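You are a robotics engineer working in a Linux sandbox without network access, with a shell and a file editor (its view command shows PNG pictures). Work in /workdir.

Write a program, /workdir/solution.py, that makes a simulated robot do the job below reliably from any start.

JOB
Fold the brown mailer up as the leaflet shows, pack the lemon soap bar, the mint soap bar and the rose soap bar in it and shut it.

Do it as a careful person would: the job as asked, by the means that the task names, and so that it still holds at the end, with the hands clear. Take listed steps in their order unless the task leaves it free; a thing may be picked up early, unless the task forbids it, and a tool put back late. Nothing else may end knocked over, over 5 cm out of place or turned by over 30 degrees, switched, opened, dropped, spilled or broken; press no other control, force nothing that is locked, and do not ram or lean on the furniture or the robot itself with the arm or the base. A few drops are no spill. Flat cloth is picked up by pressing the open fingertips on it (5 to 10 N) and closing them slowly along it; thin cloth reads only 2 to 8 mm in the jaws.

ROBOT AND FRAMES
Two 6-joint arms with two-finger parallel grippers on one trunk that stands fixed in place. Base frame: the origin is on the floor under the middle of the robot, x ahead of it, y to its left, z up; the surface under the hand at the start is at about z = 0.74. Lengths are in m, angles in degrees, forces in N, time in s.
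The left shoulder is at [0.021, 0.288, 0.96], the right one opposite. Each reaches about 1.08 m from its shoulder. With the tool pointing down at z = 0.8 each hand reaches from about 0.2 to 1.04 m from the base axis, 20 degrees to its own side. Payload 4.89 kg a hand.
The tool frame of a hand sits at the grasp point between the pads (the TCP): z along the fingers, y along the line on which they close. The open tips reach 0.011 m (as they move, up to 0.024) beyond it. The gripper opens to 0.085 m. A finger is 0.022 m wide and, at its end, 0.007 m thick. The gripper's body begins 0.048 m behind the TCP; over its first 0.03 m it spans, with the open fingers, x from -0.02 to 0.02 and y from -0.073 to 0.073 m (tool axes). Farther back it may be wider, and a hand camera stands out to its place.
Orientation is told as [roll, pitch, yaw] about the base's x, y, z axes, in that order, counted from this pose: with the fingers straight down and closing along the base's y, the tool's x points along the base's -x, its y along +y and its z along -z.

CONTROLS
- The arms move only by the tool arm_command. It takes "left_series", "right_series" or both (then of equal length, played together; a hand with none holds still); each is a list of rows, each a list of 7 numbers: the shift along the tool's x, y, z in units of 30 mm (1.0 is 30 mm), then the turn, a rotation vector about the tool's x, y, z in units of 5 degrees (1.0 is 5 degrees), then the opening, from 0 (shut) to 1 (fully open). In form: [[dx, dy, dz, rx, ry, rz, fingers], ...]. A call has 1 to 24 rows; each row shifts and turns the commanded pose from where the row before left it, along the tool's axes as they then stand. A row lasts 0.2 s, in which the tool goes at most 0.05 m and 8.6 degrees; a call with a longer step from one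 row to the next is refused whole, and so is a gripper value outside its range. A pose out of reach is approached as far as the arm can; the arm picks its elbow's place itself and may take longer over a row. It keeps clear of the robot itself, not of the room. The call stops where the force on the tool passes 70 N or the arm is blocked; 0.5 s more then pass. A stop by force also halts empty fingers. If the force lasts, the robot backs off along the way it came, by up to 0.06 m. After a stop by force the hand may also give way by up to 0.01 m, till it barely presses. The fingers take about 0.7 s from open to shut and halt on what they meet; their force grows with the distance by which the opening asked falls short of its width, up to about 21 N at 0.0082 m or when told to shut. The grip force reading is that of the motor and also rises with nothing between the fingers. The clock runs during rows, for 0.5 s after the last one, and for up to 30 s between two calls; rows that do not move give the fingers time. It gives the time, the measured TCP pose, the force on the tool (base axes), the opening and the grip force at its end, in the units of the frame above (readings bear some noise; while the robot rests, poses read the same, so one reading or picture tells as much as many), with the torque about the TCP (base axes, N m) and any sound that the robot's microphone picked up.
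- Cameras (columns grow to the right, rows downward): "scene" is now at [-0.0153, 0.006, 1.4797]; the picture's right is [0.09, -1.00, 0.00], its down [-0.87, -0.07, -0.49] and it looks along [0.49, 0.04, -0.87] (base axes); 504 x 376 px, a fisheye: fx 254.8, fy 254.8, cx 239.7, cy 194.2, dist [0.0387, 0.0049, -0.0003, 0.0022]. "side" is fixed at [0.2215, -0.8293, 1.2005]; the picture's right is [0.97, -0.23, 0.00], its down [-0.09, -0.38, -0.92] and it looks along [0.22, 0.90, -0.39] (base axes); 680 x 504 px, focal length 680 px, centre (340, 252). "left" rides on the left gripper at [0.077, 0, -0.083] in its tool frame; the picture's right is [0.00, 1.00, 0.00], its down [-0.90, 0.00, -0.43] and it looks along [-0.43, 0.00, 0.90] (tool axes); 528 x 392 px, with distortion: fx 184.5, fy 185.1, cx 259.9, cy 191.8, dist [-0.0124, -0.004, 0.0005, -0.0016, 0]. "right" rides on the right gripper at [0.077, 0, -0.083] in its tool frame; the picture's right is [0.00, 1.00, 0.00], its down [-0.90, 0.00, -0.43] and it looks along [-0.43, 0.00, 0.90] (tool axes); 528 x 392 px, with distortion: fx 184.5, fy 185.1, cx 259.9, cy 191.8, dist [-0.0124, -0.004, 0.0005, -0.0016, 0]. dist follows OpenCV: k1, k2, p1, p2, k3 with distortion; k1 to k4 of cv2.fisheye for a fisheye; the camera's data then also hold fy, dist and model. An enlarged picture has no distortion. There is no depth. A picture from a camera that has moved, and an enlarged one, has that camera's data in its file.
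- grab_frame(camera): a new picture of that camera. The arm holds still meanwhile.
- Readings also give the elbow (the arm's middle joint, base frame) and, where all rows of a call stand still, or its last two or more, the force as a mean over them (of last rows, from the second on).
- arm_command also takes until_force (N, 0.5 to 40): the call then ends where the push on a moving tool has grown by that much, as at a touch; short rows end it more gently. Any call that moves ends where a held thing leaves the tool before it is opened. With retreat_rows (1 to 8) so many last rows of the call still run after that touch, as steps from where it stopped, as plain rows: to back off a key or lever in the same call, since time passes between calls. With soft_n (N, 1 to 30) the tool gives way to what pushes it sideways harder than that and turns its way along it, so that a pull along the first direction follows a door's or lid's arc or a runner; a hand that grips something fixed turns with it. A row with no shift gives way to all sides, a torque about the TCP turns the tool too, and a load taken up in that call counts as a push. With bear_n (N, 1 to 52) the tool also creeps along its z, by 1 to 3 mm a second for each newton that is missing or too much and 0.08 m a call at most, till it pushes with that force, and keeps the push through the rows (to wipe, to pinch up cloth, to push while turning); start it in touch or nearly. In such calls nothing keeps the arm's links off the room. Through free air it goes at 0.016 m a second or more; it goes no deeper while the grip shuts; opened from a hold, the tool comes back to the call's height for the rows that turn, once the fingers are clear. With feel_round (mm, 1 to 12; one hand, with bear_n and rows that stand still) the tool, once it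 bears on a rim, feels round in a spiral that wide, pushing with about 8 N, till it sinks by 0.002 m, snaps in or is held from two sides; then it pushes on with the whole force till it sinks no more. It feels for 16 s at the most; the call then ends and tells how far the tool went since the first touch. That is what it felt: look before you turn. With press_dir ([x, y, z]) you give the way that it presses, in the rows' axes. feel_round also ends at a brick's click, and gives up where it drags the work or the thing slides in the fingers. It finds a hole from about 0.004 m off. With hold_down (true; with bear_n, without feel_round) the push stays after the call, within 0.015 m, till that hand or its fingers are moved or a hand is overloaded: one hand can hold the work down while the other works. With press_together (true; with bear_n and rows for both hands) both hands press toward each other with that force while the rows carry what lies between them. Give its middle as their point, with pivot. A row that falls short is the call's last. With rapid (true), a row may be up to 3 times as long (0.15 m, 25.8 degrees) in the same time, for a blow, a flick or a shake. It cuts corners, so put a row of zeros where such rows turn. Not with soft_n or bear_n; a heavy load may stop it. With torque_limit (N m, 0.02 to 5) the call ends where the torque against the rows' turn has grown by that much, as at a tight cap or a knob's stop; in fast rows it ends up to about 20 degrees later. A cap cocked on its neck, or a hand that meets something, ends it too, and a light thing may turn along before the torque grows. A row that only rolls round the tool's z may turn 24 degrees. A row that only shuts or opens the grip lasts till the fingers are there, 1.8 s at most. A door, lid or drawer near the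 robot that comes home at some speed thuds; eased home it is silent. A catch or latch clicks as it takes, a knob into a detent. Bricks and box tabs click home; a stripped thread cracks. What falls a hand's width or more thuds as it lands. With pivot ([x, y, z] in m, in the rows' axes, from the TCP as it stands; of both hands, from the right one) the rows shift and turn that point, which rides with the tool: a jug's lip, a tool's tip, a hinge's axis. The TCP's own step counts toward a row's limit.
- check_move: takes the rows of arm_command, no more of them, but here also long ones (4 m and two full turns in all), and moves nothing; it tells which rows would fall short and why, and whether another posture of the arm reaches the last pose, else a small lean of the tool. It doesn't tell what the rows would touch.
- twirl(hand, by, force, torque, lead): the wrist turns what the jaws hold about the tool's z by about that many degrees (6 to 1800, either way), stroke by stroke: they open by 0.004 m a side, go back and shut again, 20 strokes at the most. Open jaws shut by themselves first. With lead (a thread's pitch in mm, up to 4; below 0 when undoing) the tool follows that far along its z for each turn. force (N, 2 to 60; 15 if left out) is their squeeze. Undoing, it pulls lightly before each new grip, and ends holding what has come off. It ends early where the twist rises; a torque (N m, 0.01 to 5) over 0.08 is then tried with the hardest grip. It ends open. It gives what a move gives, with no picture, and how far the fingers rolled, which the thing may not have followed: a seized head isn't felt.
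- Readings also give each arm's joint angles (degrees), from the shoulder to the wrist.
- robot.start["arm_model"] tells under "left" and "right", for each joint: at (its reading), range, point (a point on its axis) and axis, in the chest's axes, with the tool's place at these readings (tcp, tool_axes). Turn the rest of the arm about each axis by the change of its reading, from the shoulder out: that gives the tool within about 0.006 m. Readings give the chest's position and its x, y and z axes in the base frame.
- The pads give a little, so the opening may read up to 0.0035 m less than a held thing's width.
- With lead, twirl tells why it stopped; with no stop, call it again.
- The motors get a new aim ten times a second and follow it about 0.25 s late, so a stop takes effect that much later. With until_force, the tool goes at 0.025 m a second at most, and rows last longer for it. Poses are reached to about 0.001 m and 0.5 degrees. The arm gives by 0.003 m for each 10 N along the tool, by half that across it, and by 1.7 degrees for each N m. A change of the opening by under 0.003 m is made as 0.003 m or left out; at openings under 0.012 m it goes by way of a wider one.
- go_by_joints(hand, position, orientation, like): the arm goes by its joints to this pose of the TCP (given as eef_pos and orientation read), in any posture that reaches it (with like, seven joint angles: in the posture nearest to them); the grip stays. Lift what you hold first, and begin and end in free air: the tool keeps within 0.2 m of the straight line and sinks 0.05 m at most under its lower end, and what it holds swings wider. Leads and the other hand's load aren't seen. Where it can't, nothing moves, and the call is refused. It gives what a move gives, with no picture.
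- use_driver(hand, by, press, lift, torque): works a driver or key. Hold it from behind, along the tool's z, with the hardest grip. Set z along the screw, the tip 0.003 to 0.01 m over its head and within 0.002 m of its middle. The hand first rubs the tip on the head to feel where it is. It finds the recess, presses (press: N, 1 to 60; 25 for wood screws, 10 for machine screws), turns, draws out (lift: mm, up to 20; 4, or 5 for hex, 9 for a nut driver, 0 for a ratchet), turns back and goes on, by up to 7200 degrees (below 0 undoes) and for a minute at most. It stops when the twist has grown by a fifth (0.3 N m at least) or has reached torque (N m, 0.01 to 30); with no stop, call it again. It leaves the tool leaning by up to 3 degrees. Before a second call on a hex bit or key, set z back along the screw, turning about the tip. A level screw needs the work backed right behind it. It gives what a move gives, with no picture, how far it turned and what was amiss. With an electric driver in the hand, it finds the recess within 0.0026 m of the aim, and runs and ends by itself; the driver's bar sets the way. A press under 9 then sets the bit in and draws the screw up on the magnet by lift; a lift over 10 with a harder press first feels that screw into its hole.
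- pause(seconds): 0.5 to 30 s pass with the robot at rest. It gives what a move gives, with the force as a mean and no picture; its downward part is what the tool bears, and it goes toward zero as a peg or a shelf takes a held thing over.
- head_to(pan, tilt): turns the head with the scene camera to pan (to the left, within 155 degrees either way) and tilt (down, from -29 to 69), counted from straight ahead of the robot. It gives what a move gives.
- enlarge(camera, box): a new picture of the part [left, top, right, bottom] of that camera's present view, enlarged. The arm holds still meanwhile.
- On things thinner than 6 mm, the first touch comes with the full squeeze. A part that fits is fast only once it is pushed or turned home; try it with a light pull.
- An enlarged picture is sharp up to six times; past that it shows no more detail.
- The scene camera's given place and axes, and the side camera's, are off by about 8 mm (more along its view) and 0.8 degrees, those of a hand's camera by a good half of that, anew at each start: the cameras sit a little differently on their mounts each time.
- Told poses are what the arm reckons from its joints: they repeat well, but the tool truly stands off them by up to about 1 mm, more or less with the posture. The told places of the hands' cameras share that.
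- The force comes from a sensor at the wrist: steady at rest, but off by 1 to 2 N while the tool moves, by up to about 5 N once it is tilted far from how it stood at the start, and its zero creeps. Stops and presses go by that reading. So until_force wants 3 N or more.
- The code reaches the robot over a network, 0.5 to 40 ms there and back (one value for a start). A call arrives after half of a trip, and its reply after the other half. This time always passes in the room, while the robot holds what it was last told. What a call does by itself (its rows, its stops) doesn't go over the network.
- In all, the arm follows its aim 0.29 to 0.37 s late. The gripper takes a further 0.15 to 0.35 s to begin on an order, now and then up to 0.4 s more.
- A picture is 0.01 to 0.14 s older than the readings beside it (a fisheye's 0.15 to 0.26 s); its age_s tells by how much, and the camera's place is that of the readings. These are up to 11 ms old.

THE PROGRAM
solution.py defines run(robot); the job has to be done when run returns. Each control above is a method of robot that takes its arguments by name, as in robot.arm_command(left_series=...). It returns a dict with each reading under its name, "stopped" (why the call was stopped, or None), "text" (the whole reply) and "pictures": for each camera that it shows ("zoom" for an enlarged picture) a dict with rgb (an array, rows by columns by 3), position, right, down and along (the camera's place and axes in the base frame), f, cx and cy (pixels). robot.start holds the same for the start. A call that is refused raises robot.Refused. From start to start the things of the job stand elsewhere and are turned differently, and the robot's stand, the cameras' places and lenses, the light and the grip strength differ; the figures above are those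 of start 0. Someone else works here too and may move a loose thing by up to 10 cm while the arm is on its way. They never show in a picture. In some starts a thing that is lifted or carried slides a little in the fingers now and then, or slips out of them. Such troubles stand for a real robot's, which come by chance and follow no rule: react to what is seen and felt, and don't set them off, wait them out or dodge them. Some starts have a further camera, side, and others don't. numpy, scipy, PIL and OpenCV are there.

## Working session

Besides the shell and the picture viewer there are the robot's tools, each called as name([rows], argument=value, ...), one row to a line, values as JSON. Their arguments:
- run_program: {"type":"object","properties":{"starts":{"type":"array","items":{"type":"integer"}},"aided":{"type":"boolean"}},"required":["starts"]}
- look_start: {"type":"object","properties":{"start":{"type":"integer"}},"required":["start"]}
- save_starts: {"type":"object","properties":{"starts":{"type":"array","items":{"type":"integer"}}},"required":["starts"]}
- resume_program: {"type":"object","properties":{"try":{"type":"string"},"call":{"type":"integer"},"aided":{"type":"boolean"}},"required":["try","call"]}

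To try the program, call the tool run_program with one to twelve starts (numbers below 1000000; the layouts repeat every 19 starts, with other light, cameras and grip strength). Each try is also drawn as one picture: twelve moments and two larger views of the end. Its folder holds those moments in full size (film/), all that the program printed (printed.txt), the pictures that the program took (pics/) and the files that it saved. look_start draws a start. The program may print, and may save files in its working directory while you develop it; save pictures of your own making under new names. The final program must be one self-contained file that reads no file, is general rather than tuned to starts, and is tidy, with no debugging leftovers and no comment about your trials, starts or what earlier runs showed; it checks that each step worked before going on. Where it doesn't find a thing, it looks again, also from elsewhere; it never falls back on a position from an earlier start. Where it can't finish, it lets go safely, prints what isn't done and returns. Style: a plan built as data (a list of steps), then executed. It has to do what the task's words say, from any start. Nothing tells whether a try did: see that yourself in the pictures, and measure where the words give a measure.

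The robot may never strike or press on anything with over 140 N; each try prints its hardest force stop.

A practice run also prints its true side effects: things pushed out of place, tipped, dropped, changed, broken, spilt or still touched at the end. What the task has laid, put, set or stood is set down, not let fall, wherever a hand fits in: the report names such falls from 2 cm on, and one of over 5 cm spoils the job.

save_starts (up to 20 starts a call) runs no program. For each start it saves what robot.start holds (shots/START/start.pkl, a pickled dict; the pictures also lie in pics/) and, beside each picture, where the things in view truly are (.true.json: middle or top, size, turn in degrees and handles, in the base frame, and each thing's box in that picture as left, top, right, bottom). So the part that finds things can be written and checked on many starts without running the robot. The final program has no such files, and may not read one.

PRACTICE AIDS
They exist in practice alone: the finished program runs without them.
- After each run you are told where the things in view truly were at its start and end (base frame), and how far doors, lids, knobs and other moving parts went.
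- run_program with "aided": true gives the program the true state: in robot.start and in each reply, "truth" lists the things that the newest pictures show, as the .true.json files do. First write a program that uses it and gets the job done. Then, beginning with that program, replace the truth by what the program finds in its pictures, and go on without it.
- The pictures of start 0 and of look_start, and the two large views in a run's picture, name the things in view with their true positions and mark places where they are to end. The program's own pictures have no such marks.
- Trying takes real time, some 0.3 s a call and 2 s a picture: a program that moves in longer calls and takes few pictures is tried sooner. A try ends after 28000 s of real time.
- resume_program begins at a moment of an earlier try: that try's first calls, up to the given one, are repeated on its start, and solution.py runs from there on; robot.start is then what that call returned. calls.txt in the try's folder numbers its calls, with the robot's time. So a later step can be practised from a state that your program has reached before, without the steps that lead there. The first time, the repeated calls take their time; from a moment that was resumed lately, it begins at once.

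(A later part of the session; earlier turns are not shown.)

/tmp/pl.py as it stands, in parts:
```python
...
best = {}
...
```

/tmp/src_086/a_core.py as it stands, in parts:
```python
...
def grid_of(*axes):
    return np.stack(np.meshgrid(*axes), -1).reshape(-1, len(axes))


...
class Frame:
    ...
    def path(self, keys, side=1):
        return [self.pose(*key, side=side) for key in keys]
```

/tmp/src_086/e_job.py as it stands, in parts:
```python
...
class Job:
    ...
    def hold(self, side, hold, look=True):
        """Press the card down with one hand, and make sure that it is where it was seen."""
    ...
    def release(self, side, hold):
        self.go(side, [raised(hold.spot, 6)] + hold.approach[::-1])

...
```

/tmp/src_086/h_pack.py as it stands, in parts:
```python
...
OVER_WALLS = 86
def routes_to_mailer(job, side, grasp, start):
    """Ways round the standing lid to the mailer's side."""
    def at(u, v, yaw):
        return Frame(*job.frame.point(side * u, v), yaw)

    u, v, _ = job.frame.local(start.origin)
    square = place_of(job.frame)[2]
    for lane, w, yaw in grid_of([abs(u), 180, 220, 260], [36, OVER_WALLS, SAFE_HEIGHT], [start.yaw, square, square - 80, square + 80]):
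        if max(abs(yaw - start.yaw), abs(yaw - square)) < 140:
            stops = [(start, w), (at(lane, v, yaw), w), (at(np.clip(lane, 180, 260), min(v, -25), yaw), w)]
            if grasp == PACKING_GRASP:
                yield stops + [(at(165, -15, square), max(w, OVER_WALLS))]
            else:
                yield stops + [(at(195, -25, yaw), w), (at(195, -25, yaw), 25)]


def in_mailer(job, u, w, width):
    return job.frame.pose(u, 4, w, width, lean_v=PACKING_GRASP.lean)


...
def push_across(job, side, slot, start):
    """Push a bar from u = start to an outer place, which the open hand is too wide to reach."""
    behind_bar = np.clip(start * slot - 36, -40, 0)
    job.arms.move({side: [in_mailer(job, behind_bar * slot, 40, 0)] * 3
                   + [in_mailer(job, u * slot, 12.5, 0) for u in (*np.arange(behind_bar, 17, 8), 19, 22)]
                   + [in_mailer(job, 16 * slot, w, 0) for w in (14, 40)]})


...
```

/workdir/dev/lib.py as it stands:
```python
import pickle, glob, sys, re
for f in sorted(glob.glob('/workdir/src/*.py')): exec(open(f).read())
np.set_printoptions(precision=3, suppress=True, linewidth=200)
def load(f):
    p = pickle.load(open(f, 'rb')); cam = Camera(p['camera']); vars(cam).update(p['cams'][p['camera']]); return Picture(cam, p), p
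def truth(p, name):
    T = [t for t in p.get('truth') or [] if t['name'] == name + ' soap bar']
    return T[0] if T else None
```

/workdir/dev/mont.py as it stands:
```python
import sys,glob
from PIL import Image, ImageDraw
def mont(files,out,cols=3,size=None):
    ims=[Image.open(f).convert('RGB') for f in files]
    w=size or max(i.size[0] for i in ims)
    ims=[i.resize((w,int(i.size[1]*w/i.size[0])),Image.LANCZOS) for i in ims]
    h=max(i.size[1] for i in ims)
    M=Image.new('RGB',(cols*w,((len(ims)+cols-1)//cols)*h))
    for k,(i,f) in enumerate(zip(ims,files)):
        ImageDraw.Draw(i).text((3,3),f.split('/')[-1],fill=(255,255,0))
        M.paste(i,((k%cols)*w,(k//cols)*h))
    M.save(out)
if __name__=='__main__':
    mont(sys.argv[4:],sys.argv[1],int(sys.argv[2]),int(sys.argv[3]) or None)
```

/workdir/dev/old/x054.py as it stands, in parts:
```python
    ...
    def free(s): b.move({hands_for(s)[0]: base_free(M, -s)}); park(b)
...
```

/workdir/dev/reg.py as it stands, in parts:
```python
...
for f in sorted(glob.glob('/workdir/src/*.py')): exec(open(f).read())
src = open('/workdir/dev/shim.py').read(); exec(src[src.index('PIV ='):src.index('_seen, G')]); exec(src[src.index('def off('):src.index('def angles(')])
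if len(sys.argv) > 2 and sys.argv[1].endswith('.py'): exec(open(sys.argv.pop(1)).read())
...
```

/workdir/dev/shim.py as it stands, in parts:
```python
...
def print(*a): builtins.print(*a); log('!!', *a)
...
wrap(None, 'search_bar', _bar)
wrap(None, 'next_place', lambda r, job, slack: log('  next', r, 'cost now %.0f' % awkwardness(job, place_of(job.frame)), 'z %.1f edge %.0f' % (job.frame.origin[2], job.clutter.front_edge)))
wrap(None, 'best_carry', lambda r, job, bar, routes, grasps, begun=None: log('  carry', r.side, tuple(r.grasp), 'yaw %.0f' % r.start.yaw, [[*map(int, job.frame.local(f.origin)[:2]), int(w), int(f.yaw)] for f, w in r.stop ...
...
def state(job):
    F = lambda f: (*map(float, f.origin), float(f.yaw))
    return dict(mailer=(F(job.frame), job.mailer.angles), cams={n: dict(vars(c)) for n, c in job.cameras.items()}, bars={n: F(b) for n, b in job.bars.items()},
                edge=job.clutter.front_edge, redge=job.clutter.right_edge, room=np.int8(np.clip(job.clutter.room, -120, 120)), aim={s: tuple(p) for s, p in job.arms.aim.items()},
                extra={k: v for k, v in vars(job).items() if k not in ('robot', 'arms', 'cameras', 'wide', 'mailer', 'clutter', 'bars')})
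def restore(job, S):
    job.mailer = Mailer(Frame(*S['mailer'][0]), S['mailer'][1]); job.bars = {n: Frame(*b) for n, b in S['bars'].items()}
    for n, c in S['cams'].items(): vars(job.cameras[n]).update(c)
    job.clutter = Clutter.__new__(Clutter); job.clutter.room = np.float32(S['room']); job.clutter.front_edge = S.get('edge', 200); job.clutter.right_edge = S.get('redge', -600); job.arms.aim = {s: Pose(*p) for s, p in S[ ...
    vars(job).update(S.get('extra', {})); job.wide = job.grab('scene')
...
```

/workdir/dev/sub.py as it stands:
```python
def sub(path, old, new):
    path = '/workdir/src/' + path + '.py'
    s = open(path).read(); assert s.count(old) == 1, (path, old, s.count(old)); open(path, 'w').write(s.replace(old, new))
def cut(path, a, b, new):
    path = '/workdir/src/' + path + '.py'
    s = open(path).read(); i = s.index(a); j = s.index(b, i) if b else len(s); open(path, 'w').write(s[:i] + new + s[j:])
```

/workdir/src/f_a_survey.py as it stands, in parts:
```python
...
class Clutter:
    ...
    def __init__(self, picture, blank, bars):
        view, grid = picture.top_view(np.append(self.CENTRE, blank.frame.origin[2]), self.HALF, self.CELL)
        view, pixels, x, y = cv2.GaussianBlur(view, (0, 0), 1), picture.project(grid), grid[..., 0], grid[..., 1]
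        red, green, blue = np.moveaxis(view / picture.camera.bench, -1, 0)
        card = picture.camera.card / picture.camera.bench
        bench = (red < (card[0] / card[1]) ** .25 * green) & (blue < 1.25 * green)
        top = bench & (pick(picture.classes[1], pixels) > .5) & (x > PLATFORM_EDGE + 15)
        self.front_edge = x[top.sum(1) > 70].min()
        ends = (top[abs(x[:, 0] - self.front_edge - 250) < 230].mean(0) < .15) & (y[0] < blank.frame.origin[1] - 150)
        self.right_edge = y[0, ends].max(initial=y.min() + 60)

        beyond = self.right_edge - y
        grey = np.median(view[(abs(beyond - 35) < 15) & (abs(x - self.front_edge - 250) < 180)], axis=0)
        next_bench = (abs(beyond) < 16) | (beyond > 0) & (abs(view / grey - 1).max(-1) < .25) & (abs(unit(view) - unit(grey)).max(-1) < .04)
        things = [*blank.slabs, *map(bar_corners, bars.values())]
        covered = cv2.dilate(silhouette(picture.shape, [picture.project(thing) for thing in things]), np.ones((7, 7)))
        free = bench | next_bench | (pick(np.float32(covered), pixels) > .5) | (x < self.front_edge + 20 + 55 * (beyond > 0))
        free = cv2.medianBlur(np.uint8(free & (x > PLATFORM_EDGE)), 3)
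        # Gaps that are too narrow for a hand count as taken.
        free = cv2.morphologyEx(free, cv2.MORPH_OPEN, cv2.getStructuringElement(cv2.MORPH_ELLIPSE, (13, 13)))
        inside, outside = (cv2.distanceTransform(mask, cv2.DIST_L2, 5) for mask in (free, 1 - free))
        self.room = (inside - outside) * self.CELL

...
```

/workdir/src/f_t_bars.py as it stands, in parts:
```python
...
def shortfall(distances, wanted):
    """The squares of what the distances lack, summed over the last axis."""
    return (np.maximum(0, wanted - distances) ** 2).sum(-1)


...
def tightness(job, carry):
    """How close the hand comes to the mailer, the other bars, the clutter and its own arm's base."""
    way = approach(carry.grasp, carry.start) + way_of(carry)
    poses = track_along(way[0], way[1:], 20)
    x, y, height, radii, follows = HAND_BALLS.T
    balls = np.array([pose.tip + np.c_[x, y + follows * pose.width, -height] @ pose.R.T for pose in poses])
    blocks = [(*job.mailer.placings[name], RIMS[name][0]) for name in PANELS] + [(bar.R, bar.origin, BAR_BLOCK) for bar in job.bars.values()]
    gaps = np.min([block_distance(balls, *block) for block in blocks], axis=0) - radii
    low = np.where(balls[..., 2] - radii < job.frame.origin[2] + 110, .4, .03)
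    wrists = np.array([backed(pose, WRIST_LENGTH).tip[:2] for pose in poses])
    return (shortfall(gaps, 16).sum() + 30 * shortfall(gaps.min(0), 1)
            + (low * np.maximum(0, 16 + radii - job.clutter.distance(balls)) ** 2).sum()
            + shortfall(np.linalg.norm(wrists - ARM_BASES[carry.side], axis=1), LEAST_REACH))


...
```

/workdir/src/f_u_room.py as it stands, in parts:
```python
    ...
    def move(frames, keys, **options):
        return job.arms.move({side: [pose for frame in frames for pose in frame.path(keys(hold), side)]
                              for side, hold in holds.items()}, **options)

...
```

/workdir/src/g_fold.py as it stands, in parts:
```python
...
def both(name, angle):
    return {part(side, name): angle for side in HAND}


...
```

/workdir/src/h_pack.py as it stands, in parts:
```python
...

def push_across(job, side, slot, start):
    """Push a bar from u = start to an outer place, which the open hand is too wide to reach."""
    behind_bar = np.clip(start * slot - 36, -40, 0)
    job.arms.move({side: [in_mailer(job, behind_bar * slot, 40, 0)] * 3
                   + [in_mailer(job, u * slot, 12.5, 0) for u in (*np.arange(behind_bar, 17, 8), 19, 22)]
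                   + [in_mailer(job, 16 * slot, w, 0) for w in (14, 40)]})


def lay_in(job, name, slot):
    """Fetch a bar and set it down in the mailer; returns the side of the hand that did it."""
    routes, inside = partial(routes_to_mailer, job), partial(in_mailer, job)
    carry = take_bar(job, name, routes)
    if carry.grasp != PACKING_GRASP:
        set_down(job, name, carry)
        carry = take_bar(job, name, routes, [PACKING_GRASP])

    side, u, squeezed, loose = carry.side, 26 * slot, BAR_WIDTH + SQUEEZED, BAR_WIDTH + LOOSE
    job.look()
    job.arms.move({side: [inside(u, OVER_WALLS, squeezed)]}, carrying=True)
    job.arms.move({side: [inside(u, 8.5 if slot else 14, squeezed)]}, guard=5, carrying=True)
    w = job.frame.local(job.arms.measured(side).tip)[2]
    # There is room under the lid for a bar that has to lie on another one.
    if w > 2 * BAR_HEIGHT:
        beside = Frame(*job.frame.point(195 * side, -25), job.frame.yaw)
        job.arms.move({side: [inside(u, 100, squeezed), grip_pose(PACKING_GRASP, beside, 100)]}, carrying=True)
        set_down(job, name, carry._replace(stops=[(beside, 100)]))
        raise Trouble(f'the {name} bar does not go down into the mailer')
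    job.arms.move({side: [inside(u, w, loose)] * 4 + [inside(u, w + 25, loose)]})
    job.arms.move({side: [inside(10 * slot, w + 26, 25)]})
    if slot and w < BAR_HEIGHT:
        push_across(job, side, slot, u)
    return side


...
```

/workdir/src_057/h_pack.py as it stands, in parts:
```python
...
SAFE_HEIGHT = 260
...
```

```bash
cd /workdir; python3 dev/mont.py /tmp/m.png 3 520 runs/097_start267/w_a.png runs/097_start267/w_b.png runs/097_start267/w_c.png
cat > /tmp/be.py <<'EOF'
exec(open('/tmp/pl.py').read().split('def mk')[0])
for L in sorted(best):
  for f in best[L][-2:]:
    S = pickle.load(open(f, 'rb')); room = S['room']; xs = np.arange(len(room)) * 4 - 150
    n = (room > 0).sum(1); print(L, f[5:17], 'front', S.get('edge'), 'last free', xs[n > 0].max(), [int(xs[n > k].max() - S.get('edge', 200)) for k in (0, 5, 10, 20, 40)])
EOF
python3 /tmp/be.py
```

```text
0 088_start228 front 198.0 last free 1050 [852, 852, 684, 680, 672]
0 096_start247 front 198.0 last free 886 [688, 684, 684, 684, 672]
1 096_start248 front 198.0 last free 890 [692, 688, 688, 684, 680]
1 096_start267 front 198.0 last free 890 [692, 688, 688, 684, 680]
2 088_start230 front 194.0 last free 1050 [856, 856, 692, 692, 688]
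2 096_start249 front 198.0 last free 890 [692, 688, 688, 688, 680]
3 088_start231 front 290.0 last free 1050 [760, 760, 712, 704, 696]
3 096_start250 front 294.0 last free 990 [696, 692, 688, 684, 684]
4 063_start4/s front 246.0 last free 1050 [804, 804, 692, 692, 688]
4 067_start61/ front 246.0 last free 1050 [804, 804, 780, 688, 688]
5 088_start233 front 194.0 last free 1050 [856, 856, 692, 692, 688]
5 096_start252 front 198.0 last free 902 [704, 700, 700, 700, 696]
6 079_start101 front 198.0 last free 1050 [852, 852, 688, 688, 688]
6 088_start234 front 194.0 last free 1050 [856, 856, 692, 692, 692]
7 067_start64/ front 242.0 last free 1050 [808, 808, 760, 696, 692]
7 079_start102 front 246.0 last free 1050 [804, 804, 692, 692, 692]
8 088_start236 front 342.0 last free 1050 [708, 708, 708, 696, 692]
8 096_start255 front 342.0 last free 1038 [696, 696, 692, 692, 688]
9 088_start237 front 294.0 last free 1050 [756, 756, 756, 748, 692]
9 096_start256 front 290.0 last free 1050 [760, 760, 760, 712, 696]
10 067_start67/ front 290.0 last free 1050 [760, 760, 760, 760, 708]
10 096_start257 front 294.0 last free 1050 [756, 756, 756, 756, 688]
11 065_start49/ front 246.0 last free 1050 [804, 804, 692, 692, 688]
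12 065_start50/ front 242.0 last free 1050 [808, 808, 712, 696, 696]
13 088_start241 front 194.0 last free 1050 [856, 856, 752, 692, 688]
13 096_start260 front 198.0 last free 890 [692, 688, 688, 688, 680]
14 071_start90/ front 246.0 last free 1050 [804, 804, 692, 688, 684]
14 088_start242 front 242.0 last free 1050 [808, 808, 808, 804, 692]
15 088_start243 front 198.0 last free 1050 [852, 852, 824, 684, 684]
15 096_start262 front 198.0 last free 890 [692, 692, 692, 688, 680]
16 088_start244 front 246.0 last free 1050 [804, 804, 692, 692, 688]
16 096_start263 front 242.0 last free 1014 [772, 768, 704, 696, 692]
17 065_start55/ front 338.0 last free 1050 [712, 712, 712, 700, 696]
18 078_start113 front 198.0 last free 1050 [852, 852, 796, 692, 688]
18 079_start113 front 198.0 last free 1050 [852, 852, 800, 692, 688]
```

View /tmp/m.png

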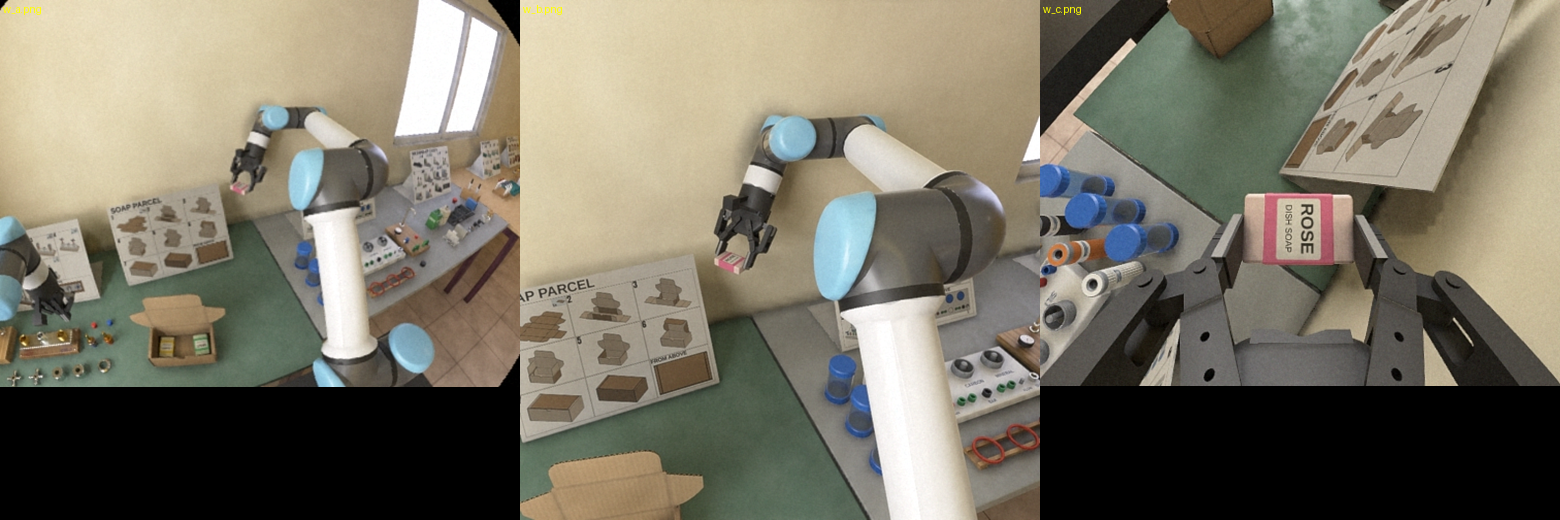

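```bash
cd /workdir; cat > /tmp/e3.py <<'EOF'
import sys; sys.path.insert(0, '/workdir/dev')
from sub import *
sub('f_a_survey', """        inside, outside = (""", """        self.back_edge = x[free.sum(1) > 40].max()
        inside, outside = (""")
sub('f_t_bars', '''the other bars, the clutter and its own arm's base."""''', '''the other bars, the clutter, the wall behind the bench and its own arm's base."""''')
sub('f_t_bars', """            + shortfall(np.linalg.norm(wrists""", """            + 3 * shortfall(job.clutter.back_edge - wrists[:, 0], 80)
            + shortfall(np.linalg.norm(wrists""")
cut('h_pack', "    for lane, w, yaw in grid_of(", "\n\ndef in_mailer", '''    for lane, w, yaw in grid_of([abs(u), 180, 220, 260], [36, OVER_WALLS, SAFE_HEIGHT], [start.yaw, square, square - 80, square + 80]):
        for first_yaw in {yaw, start.yaw} if max(abs(yaw - start.yaw), abs(yaw - square)) < 140 else ():
            stops = [(start, w), (at(lane, v, first_yaw), w), (at(np.clip(lane, 180, 260), min(v, -25), yaw), w)]
            if grasp == PACKING_GRASP:
                yield stops + [(at(165, -15, square), max(w, OVER_WALLS))]
            else:
                yield stops + [(at(195, -25, yaw), w), (at(195, -25, yaw), 25)]
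''')
EOF
python3 /tmp/e3.py; sed -i "s/job.clutter.right_edge = S.get('redge', -600);/job.clutter.right_edge = S.get('redge', -600); job.clutter.back_edge = S.get('bedge', job.clutter.front_edge + 688);/; s/redge=job.clutter.right_edge,/redge=job.clutter.right_edge, bedge=job.clutter.back_edge,/; s/'z %.1f edge %.0f' % (job.frame.origin\[2\], job.clutter.front_edge)/'z %.1f edge %.0f back %.0f' % (job.frame.origin[2], job.clutter.front_edge, job.clutter.back_edge)/" dev/shim.py; dev/build resume=runs/096_start267/s14.pkl last=15; sed -n 1,24p src/h_pack.py
```

```text
resume at call 288


# ---------------------------------------------------------------- packing

OVER_WALLS = 86


def routes_to_mailer(job, side, grasp, start):
    """Ways round the standing lid to the mailer's side."""
    def at(u, v, yaw):
        return Frame(*job.frame.point(side * u, v), yaw)

    u, v, _ = job.frame.local(start.origin)
    square = place_of(job.frame)[2]
    for lane, w, yaw in grid_of([abs(u), 180, 220, 260], [36, OVER_WALLS, SAFE_HEIGHT], [start.yaw, square, square - 80, square + 80]):
        for first_yaw in {yaw, start.yaw} if max(abs(yaw - start.yaw), abs(yaw - square)) < 140 else ():
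            stops = [(start, w), (at(lane, v, first_yaw), w), (at(np.clip(lane, 180, 260), min(v, -25), yaw), w)]
            if grasp == PACKING_GRASP:
                yield stops + [(at(165, -15, square), max(w, OVER_WALLS))]
            else:
                yield stops + [(at(195, -25, yaw), w), (at(195, -25, yaw), 25)]


def in_mailer(job, u, w, width):
```

resume_program(try="096_start267", call=302, aided=true)

```text
start 267: the program ran to its end; ended at 676 s after 33 calls; force stops 0; side effects: none; picture: runs/098_start267/film.png
truly, at the start (base frame, m): brown mailer middle [0.311, -0.013, 0.741], turned -103.0 degrees; lemon soap bar middle [0.591, 0.251, 0.748], turned 127.0 degrees; brown mailer inside top [0.315, -0.014, 0.743], turned -103.0 degrees; mint soap bar middle [0.36, -0.231, 0.748], turned 160.0 degrees; rose soap bar middle [0.688, -0.286, 0.748], turned -93.0 degrees; filter housing middle [0.565, -0.453, 0.789], turned -90.0 degrees; filter housing middle [0.475, -0.453, 0.789], turned -90.0 degrees; red ringed valve middle [0.45, 0.28, 0.774], turned -90.0 degrees; blue button middle [0.52, 0.28, 0.747], turned -90.0 degrees; silt cartridge middle [0.56, -0.535, 0.783], turned -90.0 degrees; brown mailer left lid wing middle [0.495, 0.054, 0.741], turned to 0.0 degrees (shut 90.0, open 0.0); blue ringed valve middle [0.45, 0.338, 0.774], turned -90.0 degrees; brown mailer left back ear middle [0.416, 0.079, 0.741], turned to 0.0 degrees (shut 90.0, open 0.0); red button middle [0.52, 0.338, 0.747], turned -90.0 degrees; mineral cartridge middle [0.48, -0.535, 0.783], turned -90.0 degrees; brown mailer left inner wall middle [0.354, 0.176, 0.741], turned to -0.0 degrees (shut 90.0, open 0.0)
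truly, at the end (base frame, m): brown mailer middle [0.378, 0.045, 0.741], turned -95.0 degrees; lemon soap bar middle [0.387, 0.097, 0.751], turned 81.0 degrees; brown mailer inside top [0.382, 0.045, 0.743], turned -95.0 degrees; mint soap bar middle [0.379, -0.01, 0.751], turned 88.0 degrees; rose soap bar middle [0.381, 0.044, 0.751], turned -95.0 degrees; brown mailer left lid wing middle [0.439, 0.146, 0.854], turned to 0.5 degrees (shut 90.0, open 0.0); blue ringed valve middle [0.45, 0.338, 0.774], turned -90.0 degrees; red ringed valve middle [0.45, 0.28, 0.774], turned -90.0 degrees; filter housing middle [0.385, -0.453, 0.789], turned -90.0 degrees; filter housing middle [0.475, -0.453, 0.789], turned -90.0 degrees; spout ring middle [0.367, 0.305, 0.746], turned -90.0 degrees; valve collar middle [0.355, 0.385, 0.754], turned -90.0 degrees; red button middle [0.52, 0.338, 0.747], turned -90.0 degrees; blue button middle [0.52, 0.28, 0.747], turned -90.0 degrees; brown mailer left wall top middle [0.385, 0.135, 0.805], turned to 89.8 degrees (shut 90.0, open 0.0); filter housing middle [0.565, -0.453, 0.789], turned -90.0 degrees
truly, parts that move: brown mailer left lid wing turns from 90 (shut) to 0 (open) degrees: 0 at the start, 0 to 0.7 on the way, 0.5 at the end; brown mailer left back ear turns from 90 (shut) to 0 (open) degrees: 0 at the start, -25.7 to 158.6 on the way, 89.5 at the end; brown mailer left inner wall turns from 90 (shut) to 0 (open) degrees: -0 at the start, -0 to 139.8 on the way, 89.6 at the end; brown mailer back wall turns from 90 (shut) to 0 (open) degrees: -0 at the start, -0 to 147.1 on the way, 89.4 at the end; brown mailer lid turns from 90 (shut) to 0 (open) degrees: -0 at the start, -0 to 6.3 on the way, -0 at the end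; brown mailer right back ear turns from 90 (shut) to 0 (open) degrees: 0 at the start, -11.3 to 158.6 on the way, 89.4 at the end; brown mailer right outer wall turns from 90 (shut) to 0 (open) degrees: -0 at the start, -0 to 90.5 on the way, 89.6 at the end; brown mailer front wall turns from 90 (shut) to 0 (open) degrees: 0 at the start, 0 to 152 on the way, 90.8 at the end
```

```bash
cd /workdir; cut -c1-220 runs/098_start267/log.txt
```

```text
== 14 pack the rose soap bar (call 290, 612 s)
  carry 1 (42.0, -10) yaw -93 [[263, 374, 36, -93], [263, 374, 36, -93], [260, -25, 36, -180], [165, -14, 86, -100]] tight 47 0.1s
 291 r 265.5,362.8,79.5 F 1,1,0 w59.2 | LWT=90 M-0.0,0.1/0.7 lemo(-53,4,11/-4) mint(53,5,11/4) rose(219,456,8/3)
  bar 293 rose 0.11 at [220.5 456.8   1.7] err [ 1.  -1.3 -1. ]
  carry 1 (68.0, 35) yaw -189 [[220, 456, 36, -189], [260, 456, 36, -189], [260, -25, 36, -100], [195, -24, 36, -100], [195, -24, 25, -100]] tight 1663 2.0s
 295 r 261.7,458.5,66.3 F 0,0,1 w85.0 | LOW=90
  bar 297 rose 0.25 at [219.7 455.7   1.7] err [ 0.  -0.3 -1. ]
  carry 1 (68.0, 35) yaw -189 [[219, 455, 36, -189], [260, 455, 36, -189], [260, -25, 36, -100], [195, -24, 36, -100], [195, -24, 25, -100]] tight 1826 0.4s
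 298 r 246.5,457.1,45.0 F 0,0,1 w85.0 | 
 299 r 219.9,456.2,7.6 F 0,-0,1 w85.0 | 
 300 r 221.1,456.4,8.9 F 0,1,-0 w67.9 | rose(222,456,11/2)
 301 r 196.0,-23.3,27.5 F -0,-2,1 w67.9 | BW=89 FW=91 RBE=89 RFE=90 RIW=91 ROW=90 RWT=89 rose(195,-22,29/90)
 302 r 196.1,-23.1,27.2 F -0,-2,1 w67.9 | 
 303 r 196.0,-23.2,8.2 F 0,-2,1 w67.9 | rose(196,-22,10/90)
 304 r 196.5,16.5,260.6 F -0,-1,1 w85.0 | M-2.7,8.7/5.7 lemo(-55,8,11/2) mint(49,20,11/10)
  carry 1 (42.0, -10) yaw -11 [[195, -24, 36, -10], [195, -24, 36, -10], [195, -24, 36, -10], [165, -14, 86, -100]] tight 0 0.0s
 305 r 208.1,-24.9,79.7 F 0,0,1 w59.2 | M-2.6,9.0/6.2
  bar 307 rose 0.24 at [195.6 -22.8  88.7] err [ 0.2  1.  -1. ]
  carry 1 (42.0, -10) yaw -12 [[195, -22, 36, -12], [195, -22, 36, -12], [195, -24, 36, -12], [165, -14, 86, -100]] tight 0 0.0s
 308 r 204.8,-22.4,53.1 F 0,0,0 w59.2 | 
 309 r 196.2,-22.7,8.6 F 0,-0,0 w59.2 | 
 310 r 196.5,-21.6,9.7 F -0,0,-0 w41.8 | 
 311 r 165.9,-14.6,88.1 F -0,0,-1 w41.8 | rose(166,-15,90/1)
  fit 312 share 0.82 at [378.2  45.  -94.7] err [ 0.1 -0.2  0.3] l1 tf-1 rlw-1 llw1 0.1s
 313 r 0.5,3.4,87.6 F 0,1,-1 w41.8 | LIW=90 M0.1,-0.2/0.3 rose(1,3,90/1)
 314 r 0.6,4.0,16.2 F -0,0,-0 w41.8 | rose(1,4,18/1)
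 315 r 0.8,4.2,42.2 F 0,1,0 w47.1 | rose(1,3,11/-0)
 316 r 0.6,4.7,43.0 F -0,0,0 w25.1 | 
  bar 319 rose 0.33 at [-0.3  4.  -1.3] err [ 1.2  1.  -1. ]
 320 r 200.6,-29.3,200.9 F -0,0,0 | M0.2,0.4/-0.3
ALL BW=89 FW=91 LIW=90 LOW=90 LWT=90 RBE=89 RFE=90 RIW=91 ROW=90 RWT=89
END 675.8
```

```bash
cd /workdir; cat > /tmp/e4.py <<'EOF'
import sys; sys.path.insert(0, '/workdir/dev')
from sub import *
cut('h_pack', "    for lane, w, yaw in grid_of(", "\n\ndef in_mailer", '''    yaws = [yaw for yaw in (start.yaw, square, square - 80, square + 80) if max(abs(yaw - start.yaw), abs(yaw - square)) < 140]
    for lane, w, yaw, turn_first in product([abs(u), 180, 220, 260], [36, OVER_WALLS, SAFE_HEIGHT], yaws, (True, False)):
        stops = [(start, w), (at(lane, v, yaw if turn_first else start.yaw), w), (at(np.clip(lane, 180, 260), min(v, -25), yaw), w)]
        if grasp == PACKING_GRASP:
            yield stops + [(at(165, -15, square), max(w, OVER_WALLS))]
        else:
            yield stops + [(at(195, -25, yaw), w), (at(195, -25, yaw), 25)]
''')
EOF
python3 /tmp/e4.py; awk '/^== 12/,/^== 15/' runs/096_start262/log.txt | grep -v "carry\|fit" | cut -c1-160; cat src/i_shut.py
```

```text
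== 12 pack the lemon soap bar (call 248, 532 s)
 249 l -247.8,135.5,79.0 F 0,1,-0 w59.5 | 
  bar 251 lemon 0.15 at [-260.4  131.3  -77.6] err [0.  1.6 1. ]
 252 l -252.9,132.2,53.1 F -0,0,-0 w59.5 | 
 253 l -260.3,131.3,8.4 F -0,1,-1 w59.5 | 
 254 l -259.9,130.9,8.6 F -0,0,-1 w42.0 | 
 255 l -164.8,-15.9,87.5 F -0,1,-1 w42.0 | M-0.4,0.5/-0.2 lemo(-165,-17,89/0)
 257 l -26.2,2.6,87.7 F -1,1,-1 w42.0 | lemo(-26,1,90/0)
 258 l -25.6,3.4,10.2 F -1,1,-1 w42.0 | lemo(-26,2,12/0)
 259 l -25.6,3.0,35.5 F -0,1,-1 w46.8 | 
 260 l -9.5,3.0,36.4 F -1,0,-0 w24.8 | 
 261 l -16.2,2.9,40.9 F -0,0,-1 | M-25.3,1.0/-0.0 lemo(-50,2,11/0)
  bar 264 lemon 0.21 at [-50.1   2.9   0.3] err [0.9 0.  0. ]
== 13 pack the mint soap bar (call 266, 568 s)
 267 r 181.2,156.0,77.8 F 1,0,-0 w59.2 | 
  bar 269 mint 0.31 at [181.5 168.7  -5.7] err [ 1.   0.6 -1. ]
 270 r 180.0,161.7,51.4 F 0,0,0 w59.2 | 
 271 r 181.6,168.7,7.1 F 0,-0,0 w59.2 | 
 272 r 181.3,169.0,8.0 F 1,-0,-0 w42.0 | 
   (273 stopped in row 7 (right hand): the held thing left the tool; the commanded )
!! Trouble while trying to pack the mint soap bar: stopped in row 7 (right hand): the held thing left the tool
 274 l -278.9,32.8,280.3 F -0,0,-1 | mint(207,167,8/-6)
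  bar 281 lemon 0.23 at [-24.9   3.4   0.5] err [2.  0.5 0. ]
  bar 281 lemon 0.22 at [-24.9   3.4   0.5] err [2.  0.5 0. ]
  bar 281 mint 0.29 at [231.5 167.9  -5.5] err [1.  0.5 0. ]
  bar 281 rose 0.22 at [187.4 261.9 -14.5] err [ 1.   0.5 -1. ]
 282 r 97.7,-21.6,88.0 F -1,0,0 l -105.9,-22.6,88.1 F 0,-0,-0 | M0.4,0.5/0.2
 283 r 93.1,-21.8,74.9 F -0,-1,0 l -101.0,-22.6,75.2 F -0,-0,-0 | 
 284 r 92.7,-21.7,65.3 F 0,-3,13 l -101.1,-22.5,62.6 F -0,-2,5 | 
 285 r 127.7,-24.9,60.1 F -0,-0,0 l -67.7,-21.2,65.7 F -5,1,14 | M20.7,0.8/-0.4 lemo(-4,3,11/-1)
 286 r 206.3,-43.0,169.7 F -0,-0,-0 l -153.1,-39.9,170.2 F -0,-0,-1 | M21.8,0.4/-0.1
 287 r 350.2,143.8,209.5 F -0,-0,0 l -280.5,30.3,210.1 F 0,0,-1 | M-5.7,1.5/0.1
 289 r 207.9,157.1,78.9 F -0,-0,0 w59.5 | M0.6,0.6/-0.2
  bar 291 mint 0.32 at [209.2 169.1  -5.2] err [1.  0.5 0. ]
 292 r 208.2,161.2,51.4 F 0,0,0 w59.5 | 
 293 r 208.7,169.0,7.9 F 1,-0,0 w59.5 | 
 294 r 208.7,169.4,8.6 F 0,-0,-0 w42.0 | mint(209,168,12/-5)
 295 r 164.8,-14.9,86.6 F 0,-0,-1 w42.0 | BW=90 FW=90 M0.3,0.3/0.4 mint(165,-16,90/-0)
 297 r 25.2,4.5,86.7 F 0,-0,-1 w42.0 | mint(26,3,90/-0)
   (298 stopped in row 3 (right hand): the force on the tool changed by as much as )
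 298 r 25.2,4.6,15.5 F -0,0,1 w42.0 | mint(25,3,18/-0)
 299 r 26.5,3.7,40.2 F 0,-0,-0 w46.8 | lemo(-28,2,11/-0) mint(26,3,11/-0)
 300 r 11.1,3.7,41.2 F 1,-0,-0 w24.8 | 
 301 r 16.7,4.2,39.1 F 1,-1,-0 | mint(40,4,11/-0)
  bar 304 mint 0.36 at [38.8  4.7  0.8] err [1.1 1.  1. ]
 305 r 199.8,-30.6,199.4 F 0,-0,-0 | M1.0,1.2/-0.2
== 14 pack the rose soap bar (call 306, 641 s)
 307 r 162.5,250.7,79.7 F 1,-0,-0 w58.8 | 
  bar 309 rose 0.24 at [165.4 261.8 -14.2] err [ 0.   0.5 -1. ]
 310 r 164.0,254.6,53.0 F 0,-0,0 w58.8 | rose(176,273,8/-13)
 311 r 165.9,262.1,8.5 F 1,0,0 w58.8 | rose(230,333,8/-13)
 312 r 166.5,262.5,8.4 F 0,-0,-0 w33.6 | 
!! Trouble while trying to pack the rose soap bar: the rose bar is not between the fingers
 315 r 164.5,250.2,77.6 F 1,0,-1 w53.6 | 
  bar 320 lemon 0.21 at [-28.8   2.1   0.8] err [0.  0.2 1. ]
  bar 320 lemon 0.23 at [-29.1   4.1   0.8] err [2.  0.2 1. ]
  bar 320 mint 0.34 at [37.6  5.5  0.8] err [2.  1.2 1. ]
  bar 320 mint 0.34 at [37.6  5.5  0.8] err [2.  1.2 1. ]
  bar 320 rose 0.18 at [230.6 333.2 -14.2] err [ 0.  -1.8 -1. ]
 321 r 228.4,321.9,79.4 F 1,0,0 w59.2 | M0.1,1.0/-0.2
  bar 323 rose 0.23 at [228.6 332.8 -14.2] err [ 0.   0.2 -1. ]
 324 r 227.5,325.9,52.7 F 1,0,0 w59.2 | 
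 325 r 230.0,333.7,8.2 F 1,-0,0 w59.2 | 
 326 r 229.5,333.6,8.8 F 0,-0,-0 w42.0 | rose(229,332,11/-14)
 327 r 166.7,-15.1,85.9 F 0,0,-0 w42.0 | rose(167,-17,89/1)
 329 r 1.0,4.0,86.5 F 0,-1,0 w42.0 | rose(2,2,89/1)
   (330 stopped in row 2 (right hand): the force on the tool changed by as much as )
 330 r 1.2,4.1,26.0 F 0,0,1 w42.0 | rose(2,2,28/1)
 331 r 0.1,3.6,50.4 F 0,-0,-0 w46.8 | 
 332 r 0.3,4.2,51.3 F 0,0,-0 w24.8 | 
  bar 335 rose 0.26 at [ 1.1 11.3  0.7] err [ 9.3 -0.9  0. ]
== 15 fold the right lid wing in (call 337, 698 s)


# ---------------------------------------------------------------- wings, tuck flap and lid

LID_HINGE, LID_LENGTH = np.array([52.7, 64.15]), 99.7


def pad_offset(angle):
    """How far behind a bent panel a fingertip must aim for its pad to touch it."""
    return np.interp(angle, [0, 45, 80, 100], [12.5, 8, 7, 0])


def fold_wing(job, side):
    """One finger sweeps the wing round while the other backs the lid."""
    def key(angle, along=38, backing=None):
        c, s = cos_sin(angle)
        u, v = 87.8 + along * c + CARD / 2 * s, 53 - along * s + CARD / 2 * c + pad_offset(angle)
        width = 47 if backing is None else backing - v
        return u, v + width / 2, 108, width, -90, 60, 0

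    u, v, *rest = key(0)
    job.hold(-side, ON_WALL)
    job.go(side, [(200, 0, 190, 47, 0, 10, 0), (190, 60, 190, 47, -90, 30, 0), (160, v + 12, 135, 47, -90, 44, 0), (u, v + 10, *rest)])
    for keys in ([key(angle) for angle in (0, 15, 30, 45, 60, 75, 90, 100)], [key(112, 40, 58), key(124, 40, 56)],
                 [key(135, 40, 55)] + [key(150, 40, 55)] * 3):
        job.go(side, keys, step=10)
    job.arms.wait(CREASING_TIME)
    job.go(side, [key(130, 40, 57), key(112, 40, 59), key(100), key(85), key(70), (150, 50, 125, 47, -90, 44, 0),
                  (190, 40, 190, 30, -60, 25, 0), (200, -20, 180, 0, 0, 10, 0)])
    job.release(-side, ON_WALL)


def along_lid(start, angle, distance, out=0.):
    """From a point (v, w), a distance along a panel tipped forward by an angle, and `out` from its outer face's side."""
    c, s = cos_sin(angle)
    return start + distance * np.array([-s, c]) + out * np.array([c, s])


def on_flap(lid, flap, along, out=0.):
    return along_lid(along_lid(LID_HINGE, lid, LID_LENGTH), lid + flap, along, out)


def crease_flap(job, side):
    def clamp(lid, flap, width, along=20):
        return -20, *on_flap(lid, flap, along), width, 90, 0, -(lid + flap)

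    job.hold(-side, ON_WALL)
    job.go(side, [(190, 0, 230, 45, 60, 0, 0), (120, 50, 250, 45, 90, 0, 0), clamp(0, 0, 45, 85), clamp(0, 0, 45, 40),
                  clamp(0, 0, 40), clamp(0, 0, 15)] + [clamp(0, 0, 0)] * 3)
    if not 1.2 < job.arms.measured(side).width < 8:
        raise Trouble('the tuck flap is not between the fingers')
    job.go(side, [clamp(*angles, 0) for angles in ((-3, 12), (-6, 25), (-9, 38), (-13, 52), (-17, 66), (-21, 79))], step=14)
    job.arms.wait(10)
    job.go(side, [clamp(*angles, 0) for angles in ((-14, 68), (-7, 56), (-2, 45))], step=14)
    job.go(side, [clamp(-2, 45, 30)] * 3 + [clamp(-2, 45, 30, 80), (160, 0, 260, 20, 60, 0, -15)])
    job.release(-side, ON_WALL)


def shut_lid(job, side):
    """With the jaws astride of the lid's front corner, hold the flap in and bring the lid down; then press it home."""
    def corner(lid, flap, along, lean=0., gap=0., width=None):
        across = cos_sin(lean)
        front = on_flap(lid, flap, along, CARD / 2) + across * pad_offset(lid + flap - lean)
        width = width or ((on_flap(lid, flap, 0) - front) @ cos_sin(lid) + CARD / 2) / (across @ cos_sin(lid)) + gap
        return 15, *(front + across * width / 2), width, 90, 0, -lean

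    def press(lid, width=56, lean=14, depth=0):
        return 15, *(along_lid(LID_HINGE, lid, 70, CARD / 2 - depth) - cos_sin(lean) * width / 2), width, 90, 0, -lean

    def closing(lid):
        return corner(lid, 119, np.interp(lid, [9, 65], [42, 30]), .3 * lid)

    job.hold(-side, ON_WALL)
    first = corner(-8, 35, 48, width=56)
    job.go(side, [(170, 0, 262, 45, 60, 0, 0), (15, first[1], 262, 56, 90, 0, 0), first])
    job.go(side, [corner(*angles, 48, width=56) for angles in ((-2, 45), (4, 54), (8, 63), (10, 75), (10, 83), (10, 90))], step=10)
    job.go(side, [corner(9, 101, 45, gap=3), corner(9, 112, 42, 3), corner(9, 119, 42, 3)], step=6)
    job.go(side, [closing(lid) for lid in (15, 21, 28, 35, 42, 49, 55)], step=10)
    job.go(side, [closing(lid) for lid in (58, 60, 63, 65)] + [corner(69, 114, 25, 20), corner(73, 109, 21, 20, gap=2)], step=4)
    job.go(side, [press(lid, width, lean) for lid, width, lean in np.linspace((76, 41, 18), (81, 56, 14), 6) for _ in range(2)], step=3)
    job.go(side, [press(85), press(90)] + [press(90, depth=3)] * 3, step=6)
    job.arms.wait(1 if job.force(side)[2] > 9 else CREASING_TIME)
    job.go(side, [press(88), press(80), press(60)], step=10)
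    job.go(side, [(60, -40, 200, 56, 70, 0, 0), (200, -30, 200, 20, 20, 0, 0)])
    job.release(-side, ON_WALL)
```

```bash
cd /workdir; for d in runs/07[0-9]_* runs/088_* runs/096_*; do [ -f $d/log.txt ] && echo $d $(awk '/^== 12/,/^== 15/' $d/log.txt | grep -E "^ [0-9]+ [lr] -?1[5-7]\.[0-9],[0-9.]+,(39|4[01]|38)\.[0-9] F" | sed 's/.*|//' | tr '\n' ';'); done | grep "(" | cut -c1-170
```

```text
runs/071_start58 lemo(-52,5,11/-4); mint(52,5,11/4);
runs/071_start78 lemo(-53,5,11/-4); mint(54,5,11/4);
runs/071_start89 lemo(-54,3,11/-4); mint(52,5,11/3);
runs/071_start90 lemo(-53,4,11/-5); mint(53,5,11/4);
runs/071_start91 lemo(-52,6,11/-6); mint(53,4,11/4);
runs/071_start92 lemo(-52,5,11/-5); mint(53,4,11/4);
runs/071_start94 FW=91 lemo(-53,4,11/-4); mint(53,3,11/4);
runs/077_start92 mint(54,-8,11/-17);
runs/078_start100 lemo(-53,5,12/-4); mint(52,5,12/4);
runs/078_start108 lemo(-52,5,11/-5); mint(52,3,11/3);
runs/078_start110 lemo(-52,6,11/-4); mint(52,3,11/-0);
runs/078_start113 lemo(-53,4,10/-4); mint(53,3,10/4);
runs/078_start81 lemo(-52,4,11/-4); mint(53,4,11/4);
runs/078_start96 lemo(-54,3,11/-4); mint(51,3,11/4);
runs/078_start97 lemo(-52,5,11/-4); mint(53,5,11/4);
runs/078_start98 lemo(-54,3,11/-4); mint(52,4,11/4);
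runs/088_start228 lemo(-53,5,11/-4);
runs/088_start230 lemo(-53,5,11/-4); mint(52,6,11/4);
runs/088_start231 lemo(-53,5,11/-4); BW=89 mint(53,5,11/4);
runs/088_start233 lemo(-54,3,11/-3); mint(53,4,11/4);
runs/088_start234 lemo(-53,4,11/-4); mint(52,5,11/4);
runs/088_start236 lemo(-53,1,11/-4); FW=91 mint(54,2,11/4);
runs/088_start237 lemo(-53,5,11/-4); mint(52,4,11/4);
runs/088_start241 lemo(-52,5,11/-4); mint(52,6,11/4);
runs/088_start242 lemo(-53,4,11/-4); mint(53,5,11/5);
runs/088_start243 lemo(-52,4,11/-4); mint(52,5,11/4);
runs/088_start244 M0.8,-0.4/0.2 lemo(-53,5,10/-4); mint(53,5,10/4);
runs/096_start247 lemo(-51,5,11/-5); mint(53,3,11/3);
runs/096_start248 FW=91 lemo(-48,4,10/-0); mint(53,6,10/4);
runs/096_start249 lemo(-53,6,11/-4); mint(51,5,11/5);
runs/096_start250 lemo(-52,3,11/-5); mint(52,6,11/4);
runs/096_start252 lemo(-53,4,10/-4); mint(52,7,10/3);
runs/096_start255 lemo(-54,5,10/-4); mint(53,4,10/5);
runs/096_start256 lemo(-53,4,10/-4); mint(53,4,10/4);
runs/096_start257 lemo(-53,3,11/-4); FW=91 mint(53,2,11/4);
runs/096_start260 lemo(-52,6,11/-4); mint(51,5,11/4);
runs/096_start262 M-25.3,1.0/-0.0 lemo(-50,2,11/0); mint(40,4,11/-0);
runs/096_start263 lemo(-51,6,11/-4); mint(52,4,11/4);
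runs/096_start267 lemo(-53,4,11/-4); mint(53,5,11/4);
```

```bash
cd /workdir; cat > /tmp/e5.py <<'EOF'
import sys; sys.path.insert(0, '/workdir/dev')
from sub import *
cut('h_pack', "def push_across", "\n\ndef lay_in", '''def push_across(job, side, slot, start):
    """Push a bar from u = start to an outer place, which the open hand is too wide to reach.

    The light box may slide along with the bar, so the other hand holds it if there is room for both.
    """
    behind_bar = np.clip(start * slot - 36, -40, 0)
    held = side == slot and behind_bar > -15
    job.arms.move({side: [in_mailer(job, behind_bar * slot, 40, 0)] * 3})
    if held:
        job.hold(-side, ON_WALL, look=False)
    job.arms.move({side: [in_mailer(job, u * slot, 12.5, 0) for u in (*np.arange(behind_bar, 17, 8), 19, 22)]
                   + [in_mailer(job, 16 * slot, w, 0) for w in (14, 40)]})
    if held:
        job.release(-side, ON_WALL)
        job.arms.move({-side: [PARKED[-side]]})
''')
EOF
python3 /tmp/e5.py; dev/build resume=runs/096_start262/s12.pkl last=15
```

```text
resume at call 248
```

resume_program(try="096_start262", call=248, aided=true)

```text
start 262: the program ran to its end; ended at 688 s after 82 calls; force stops 0; side effects: none; picture: runs/099_start262/film.png
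truly, at the start (base frame, m): brown mailer middle [0.302, 0.054, 0.741], turned -85.0 degrees; lemon soap bar middle [0.514, 0.285, 0.748], turned -178.0 degrees; brown mailer inside top [0.306, 0.054, 0.743], turned -85.0 degrees; mint soap bar middle [0.478, -0.156, 0.748], turned 76.0 degrees; rose soap bar middle [0.574, -0.08, 0.748], turned -113.0 degrees; filter housing middle [0.565, -0.353, 0.789], turned -90.0 degrees; filter housing middle [0.475, -0.353, 0.789], turned -90.0 degrees; silt cartridge middle [0.56, -0.435, 0.783], turned -90.0 degrees; blue button middle [0.52, 0.38, 0.747], turned -90.0 degrees; mixer tap leaflet middle [0.734, 0.63, 0.873], turned -90.0 degrees; red button middle [0.52, 0.438, 0.747], turned -90.0 degrees; mineral cartridge middle [0.48, -0.435, 0.783], turned -90.0 degrees; red ringed valve middle [0.45, 0.38, 0.774], turned -90.0 degrees; filter housing middle [0.385, -0.353, 0.789], turned -90.0 degrees; blue ringed valve middle [0.45, 0.438, 0.774], turned -90.0 degrees; soap parcel leaflet middle [0.737, 0.064, 0.873], turned -92.0 degrees
truly, at the end (base frame, m): brown mailer middle [0.343, 0.051, 0.741], turned -99.0 degrees; lemon soap bar middle [0.353, 0.101, 0.751], turned 81.0 degrees; brown mailer inside top [0.347, 0.051, 0.743], turned -99.0 degrees; mint soap bar middle [0.338, -0.001, 0.751], turned 81.0 degrees; rose soap bar middle [0.345, 0.05, 0.751], turned -100.0 degrees; filter housing middle [0.385, -0.353, 0.789], turned -90.0 degrees; filter housing middle [0.475, -0.353, 0.789], turned -90.0 degrees; brown mailer left lid wing middle [0.411, 0.147, 0.854], turned to 0.3 degrees (shut 90.0, open 0.0); red ringed valve middle [0.45, 0.38, 0.774], turned -90.0 degrees; carbon cartridge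 middle [0.4, -0.435, 0.783], turned -90.0 degrees; mineral cartridge middle [0.48, -0.435, 0.783], turned -90.0 degrees; filter housing middle [0.565, -0.353, 0.789], turned -90.0 degrees; blue ringed valve middle [0.45, 0.438, 0.774], turned -90.0 degrees; spout ring middle [0.367, 0.405, 0.746], turned -90.0 degrees; blue button middle [0.52, 0.38, 0.747], turned -90.0 degrees; brown mailer left wall top middle [0.357, 0.14, 0.804], turned to 91.4 degrees (shut 90.0, open 0.0)
truly, parts that move: brown mailer back wall turns from 90 (shut) to 0 (open) degrees: -0 at the start, -0.1 to 147.1 on the way, 89.4 at the end; brown mailer right back ear turns from 90 (shut) to 0 (open) degrees: 0 at the start, -25.9 to 158.7 on the way, 89.7 at the end; brown mailer left back ear turns from 90 (shut) to 0 (open) degrees: 0 at the start, -25.9 to 158.3 on the way, 89.6 at the end; brown mailer lid turns from 90 (shut) to 0 (open) degrees: -0 at the start, -0 to 6.9 on the way, 0.3 at the end; brown mailer front wall turns from 90 (shut) to 0 (open) degrees: 0 at the start, 0 to 152.1 on the way, 90.7 at the end; brown mailer right outer wall turns from 90 (shut) to 0 (open) degrees: -0 at the start, -0.1 to 90.5 on the way, 89.6 at the end; brown mailer left outer wall turns from 90 (shut) to 0 (open) degrees: -0 at the start, -0 to 90.5 on the way, 89.6 at the end; brown mailer right lid wing turns from 90 (shut) to 0 (open) degrees: 0 at the start, 0 to 0.5 on the way, 0.4 at the end
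Trouble while trying to pack the mint soap bar: stopped in row 8 (right hand): the held thing left the tool
```

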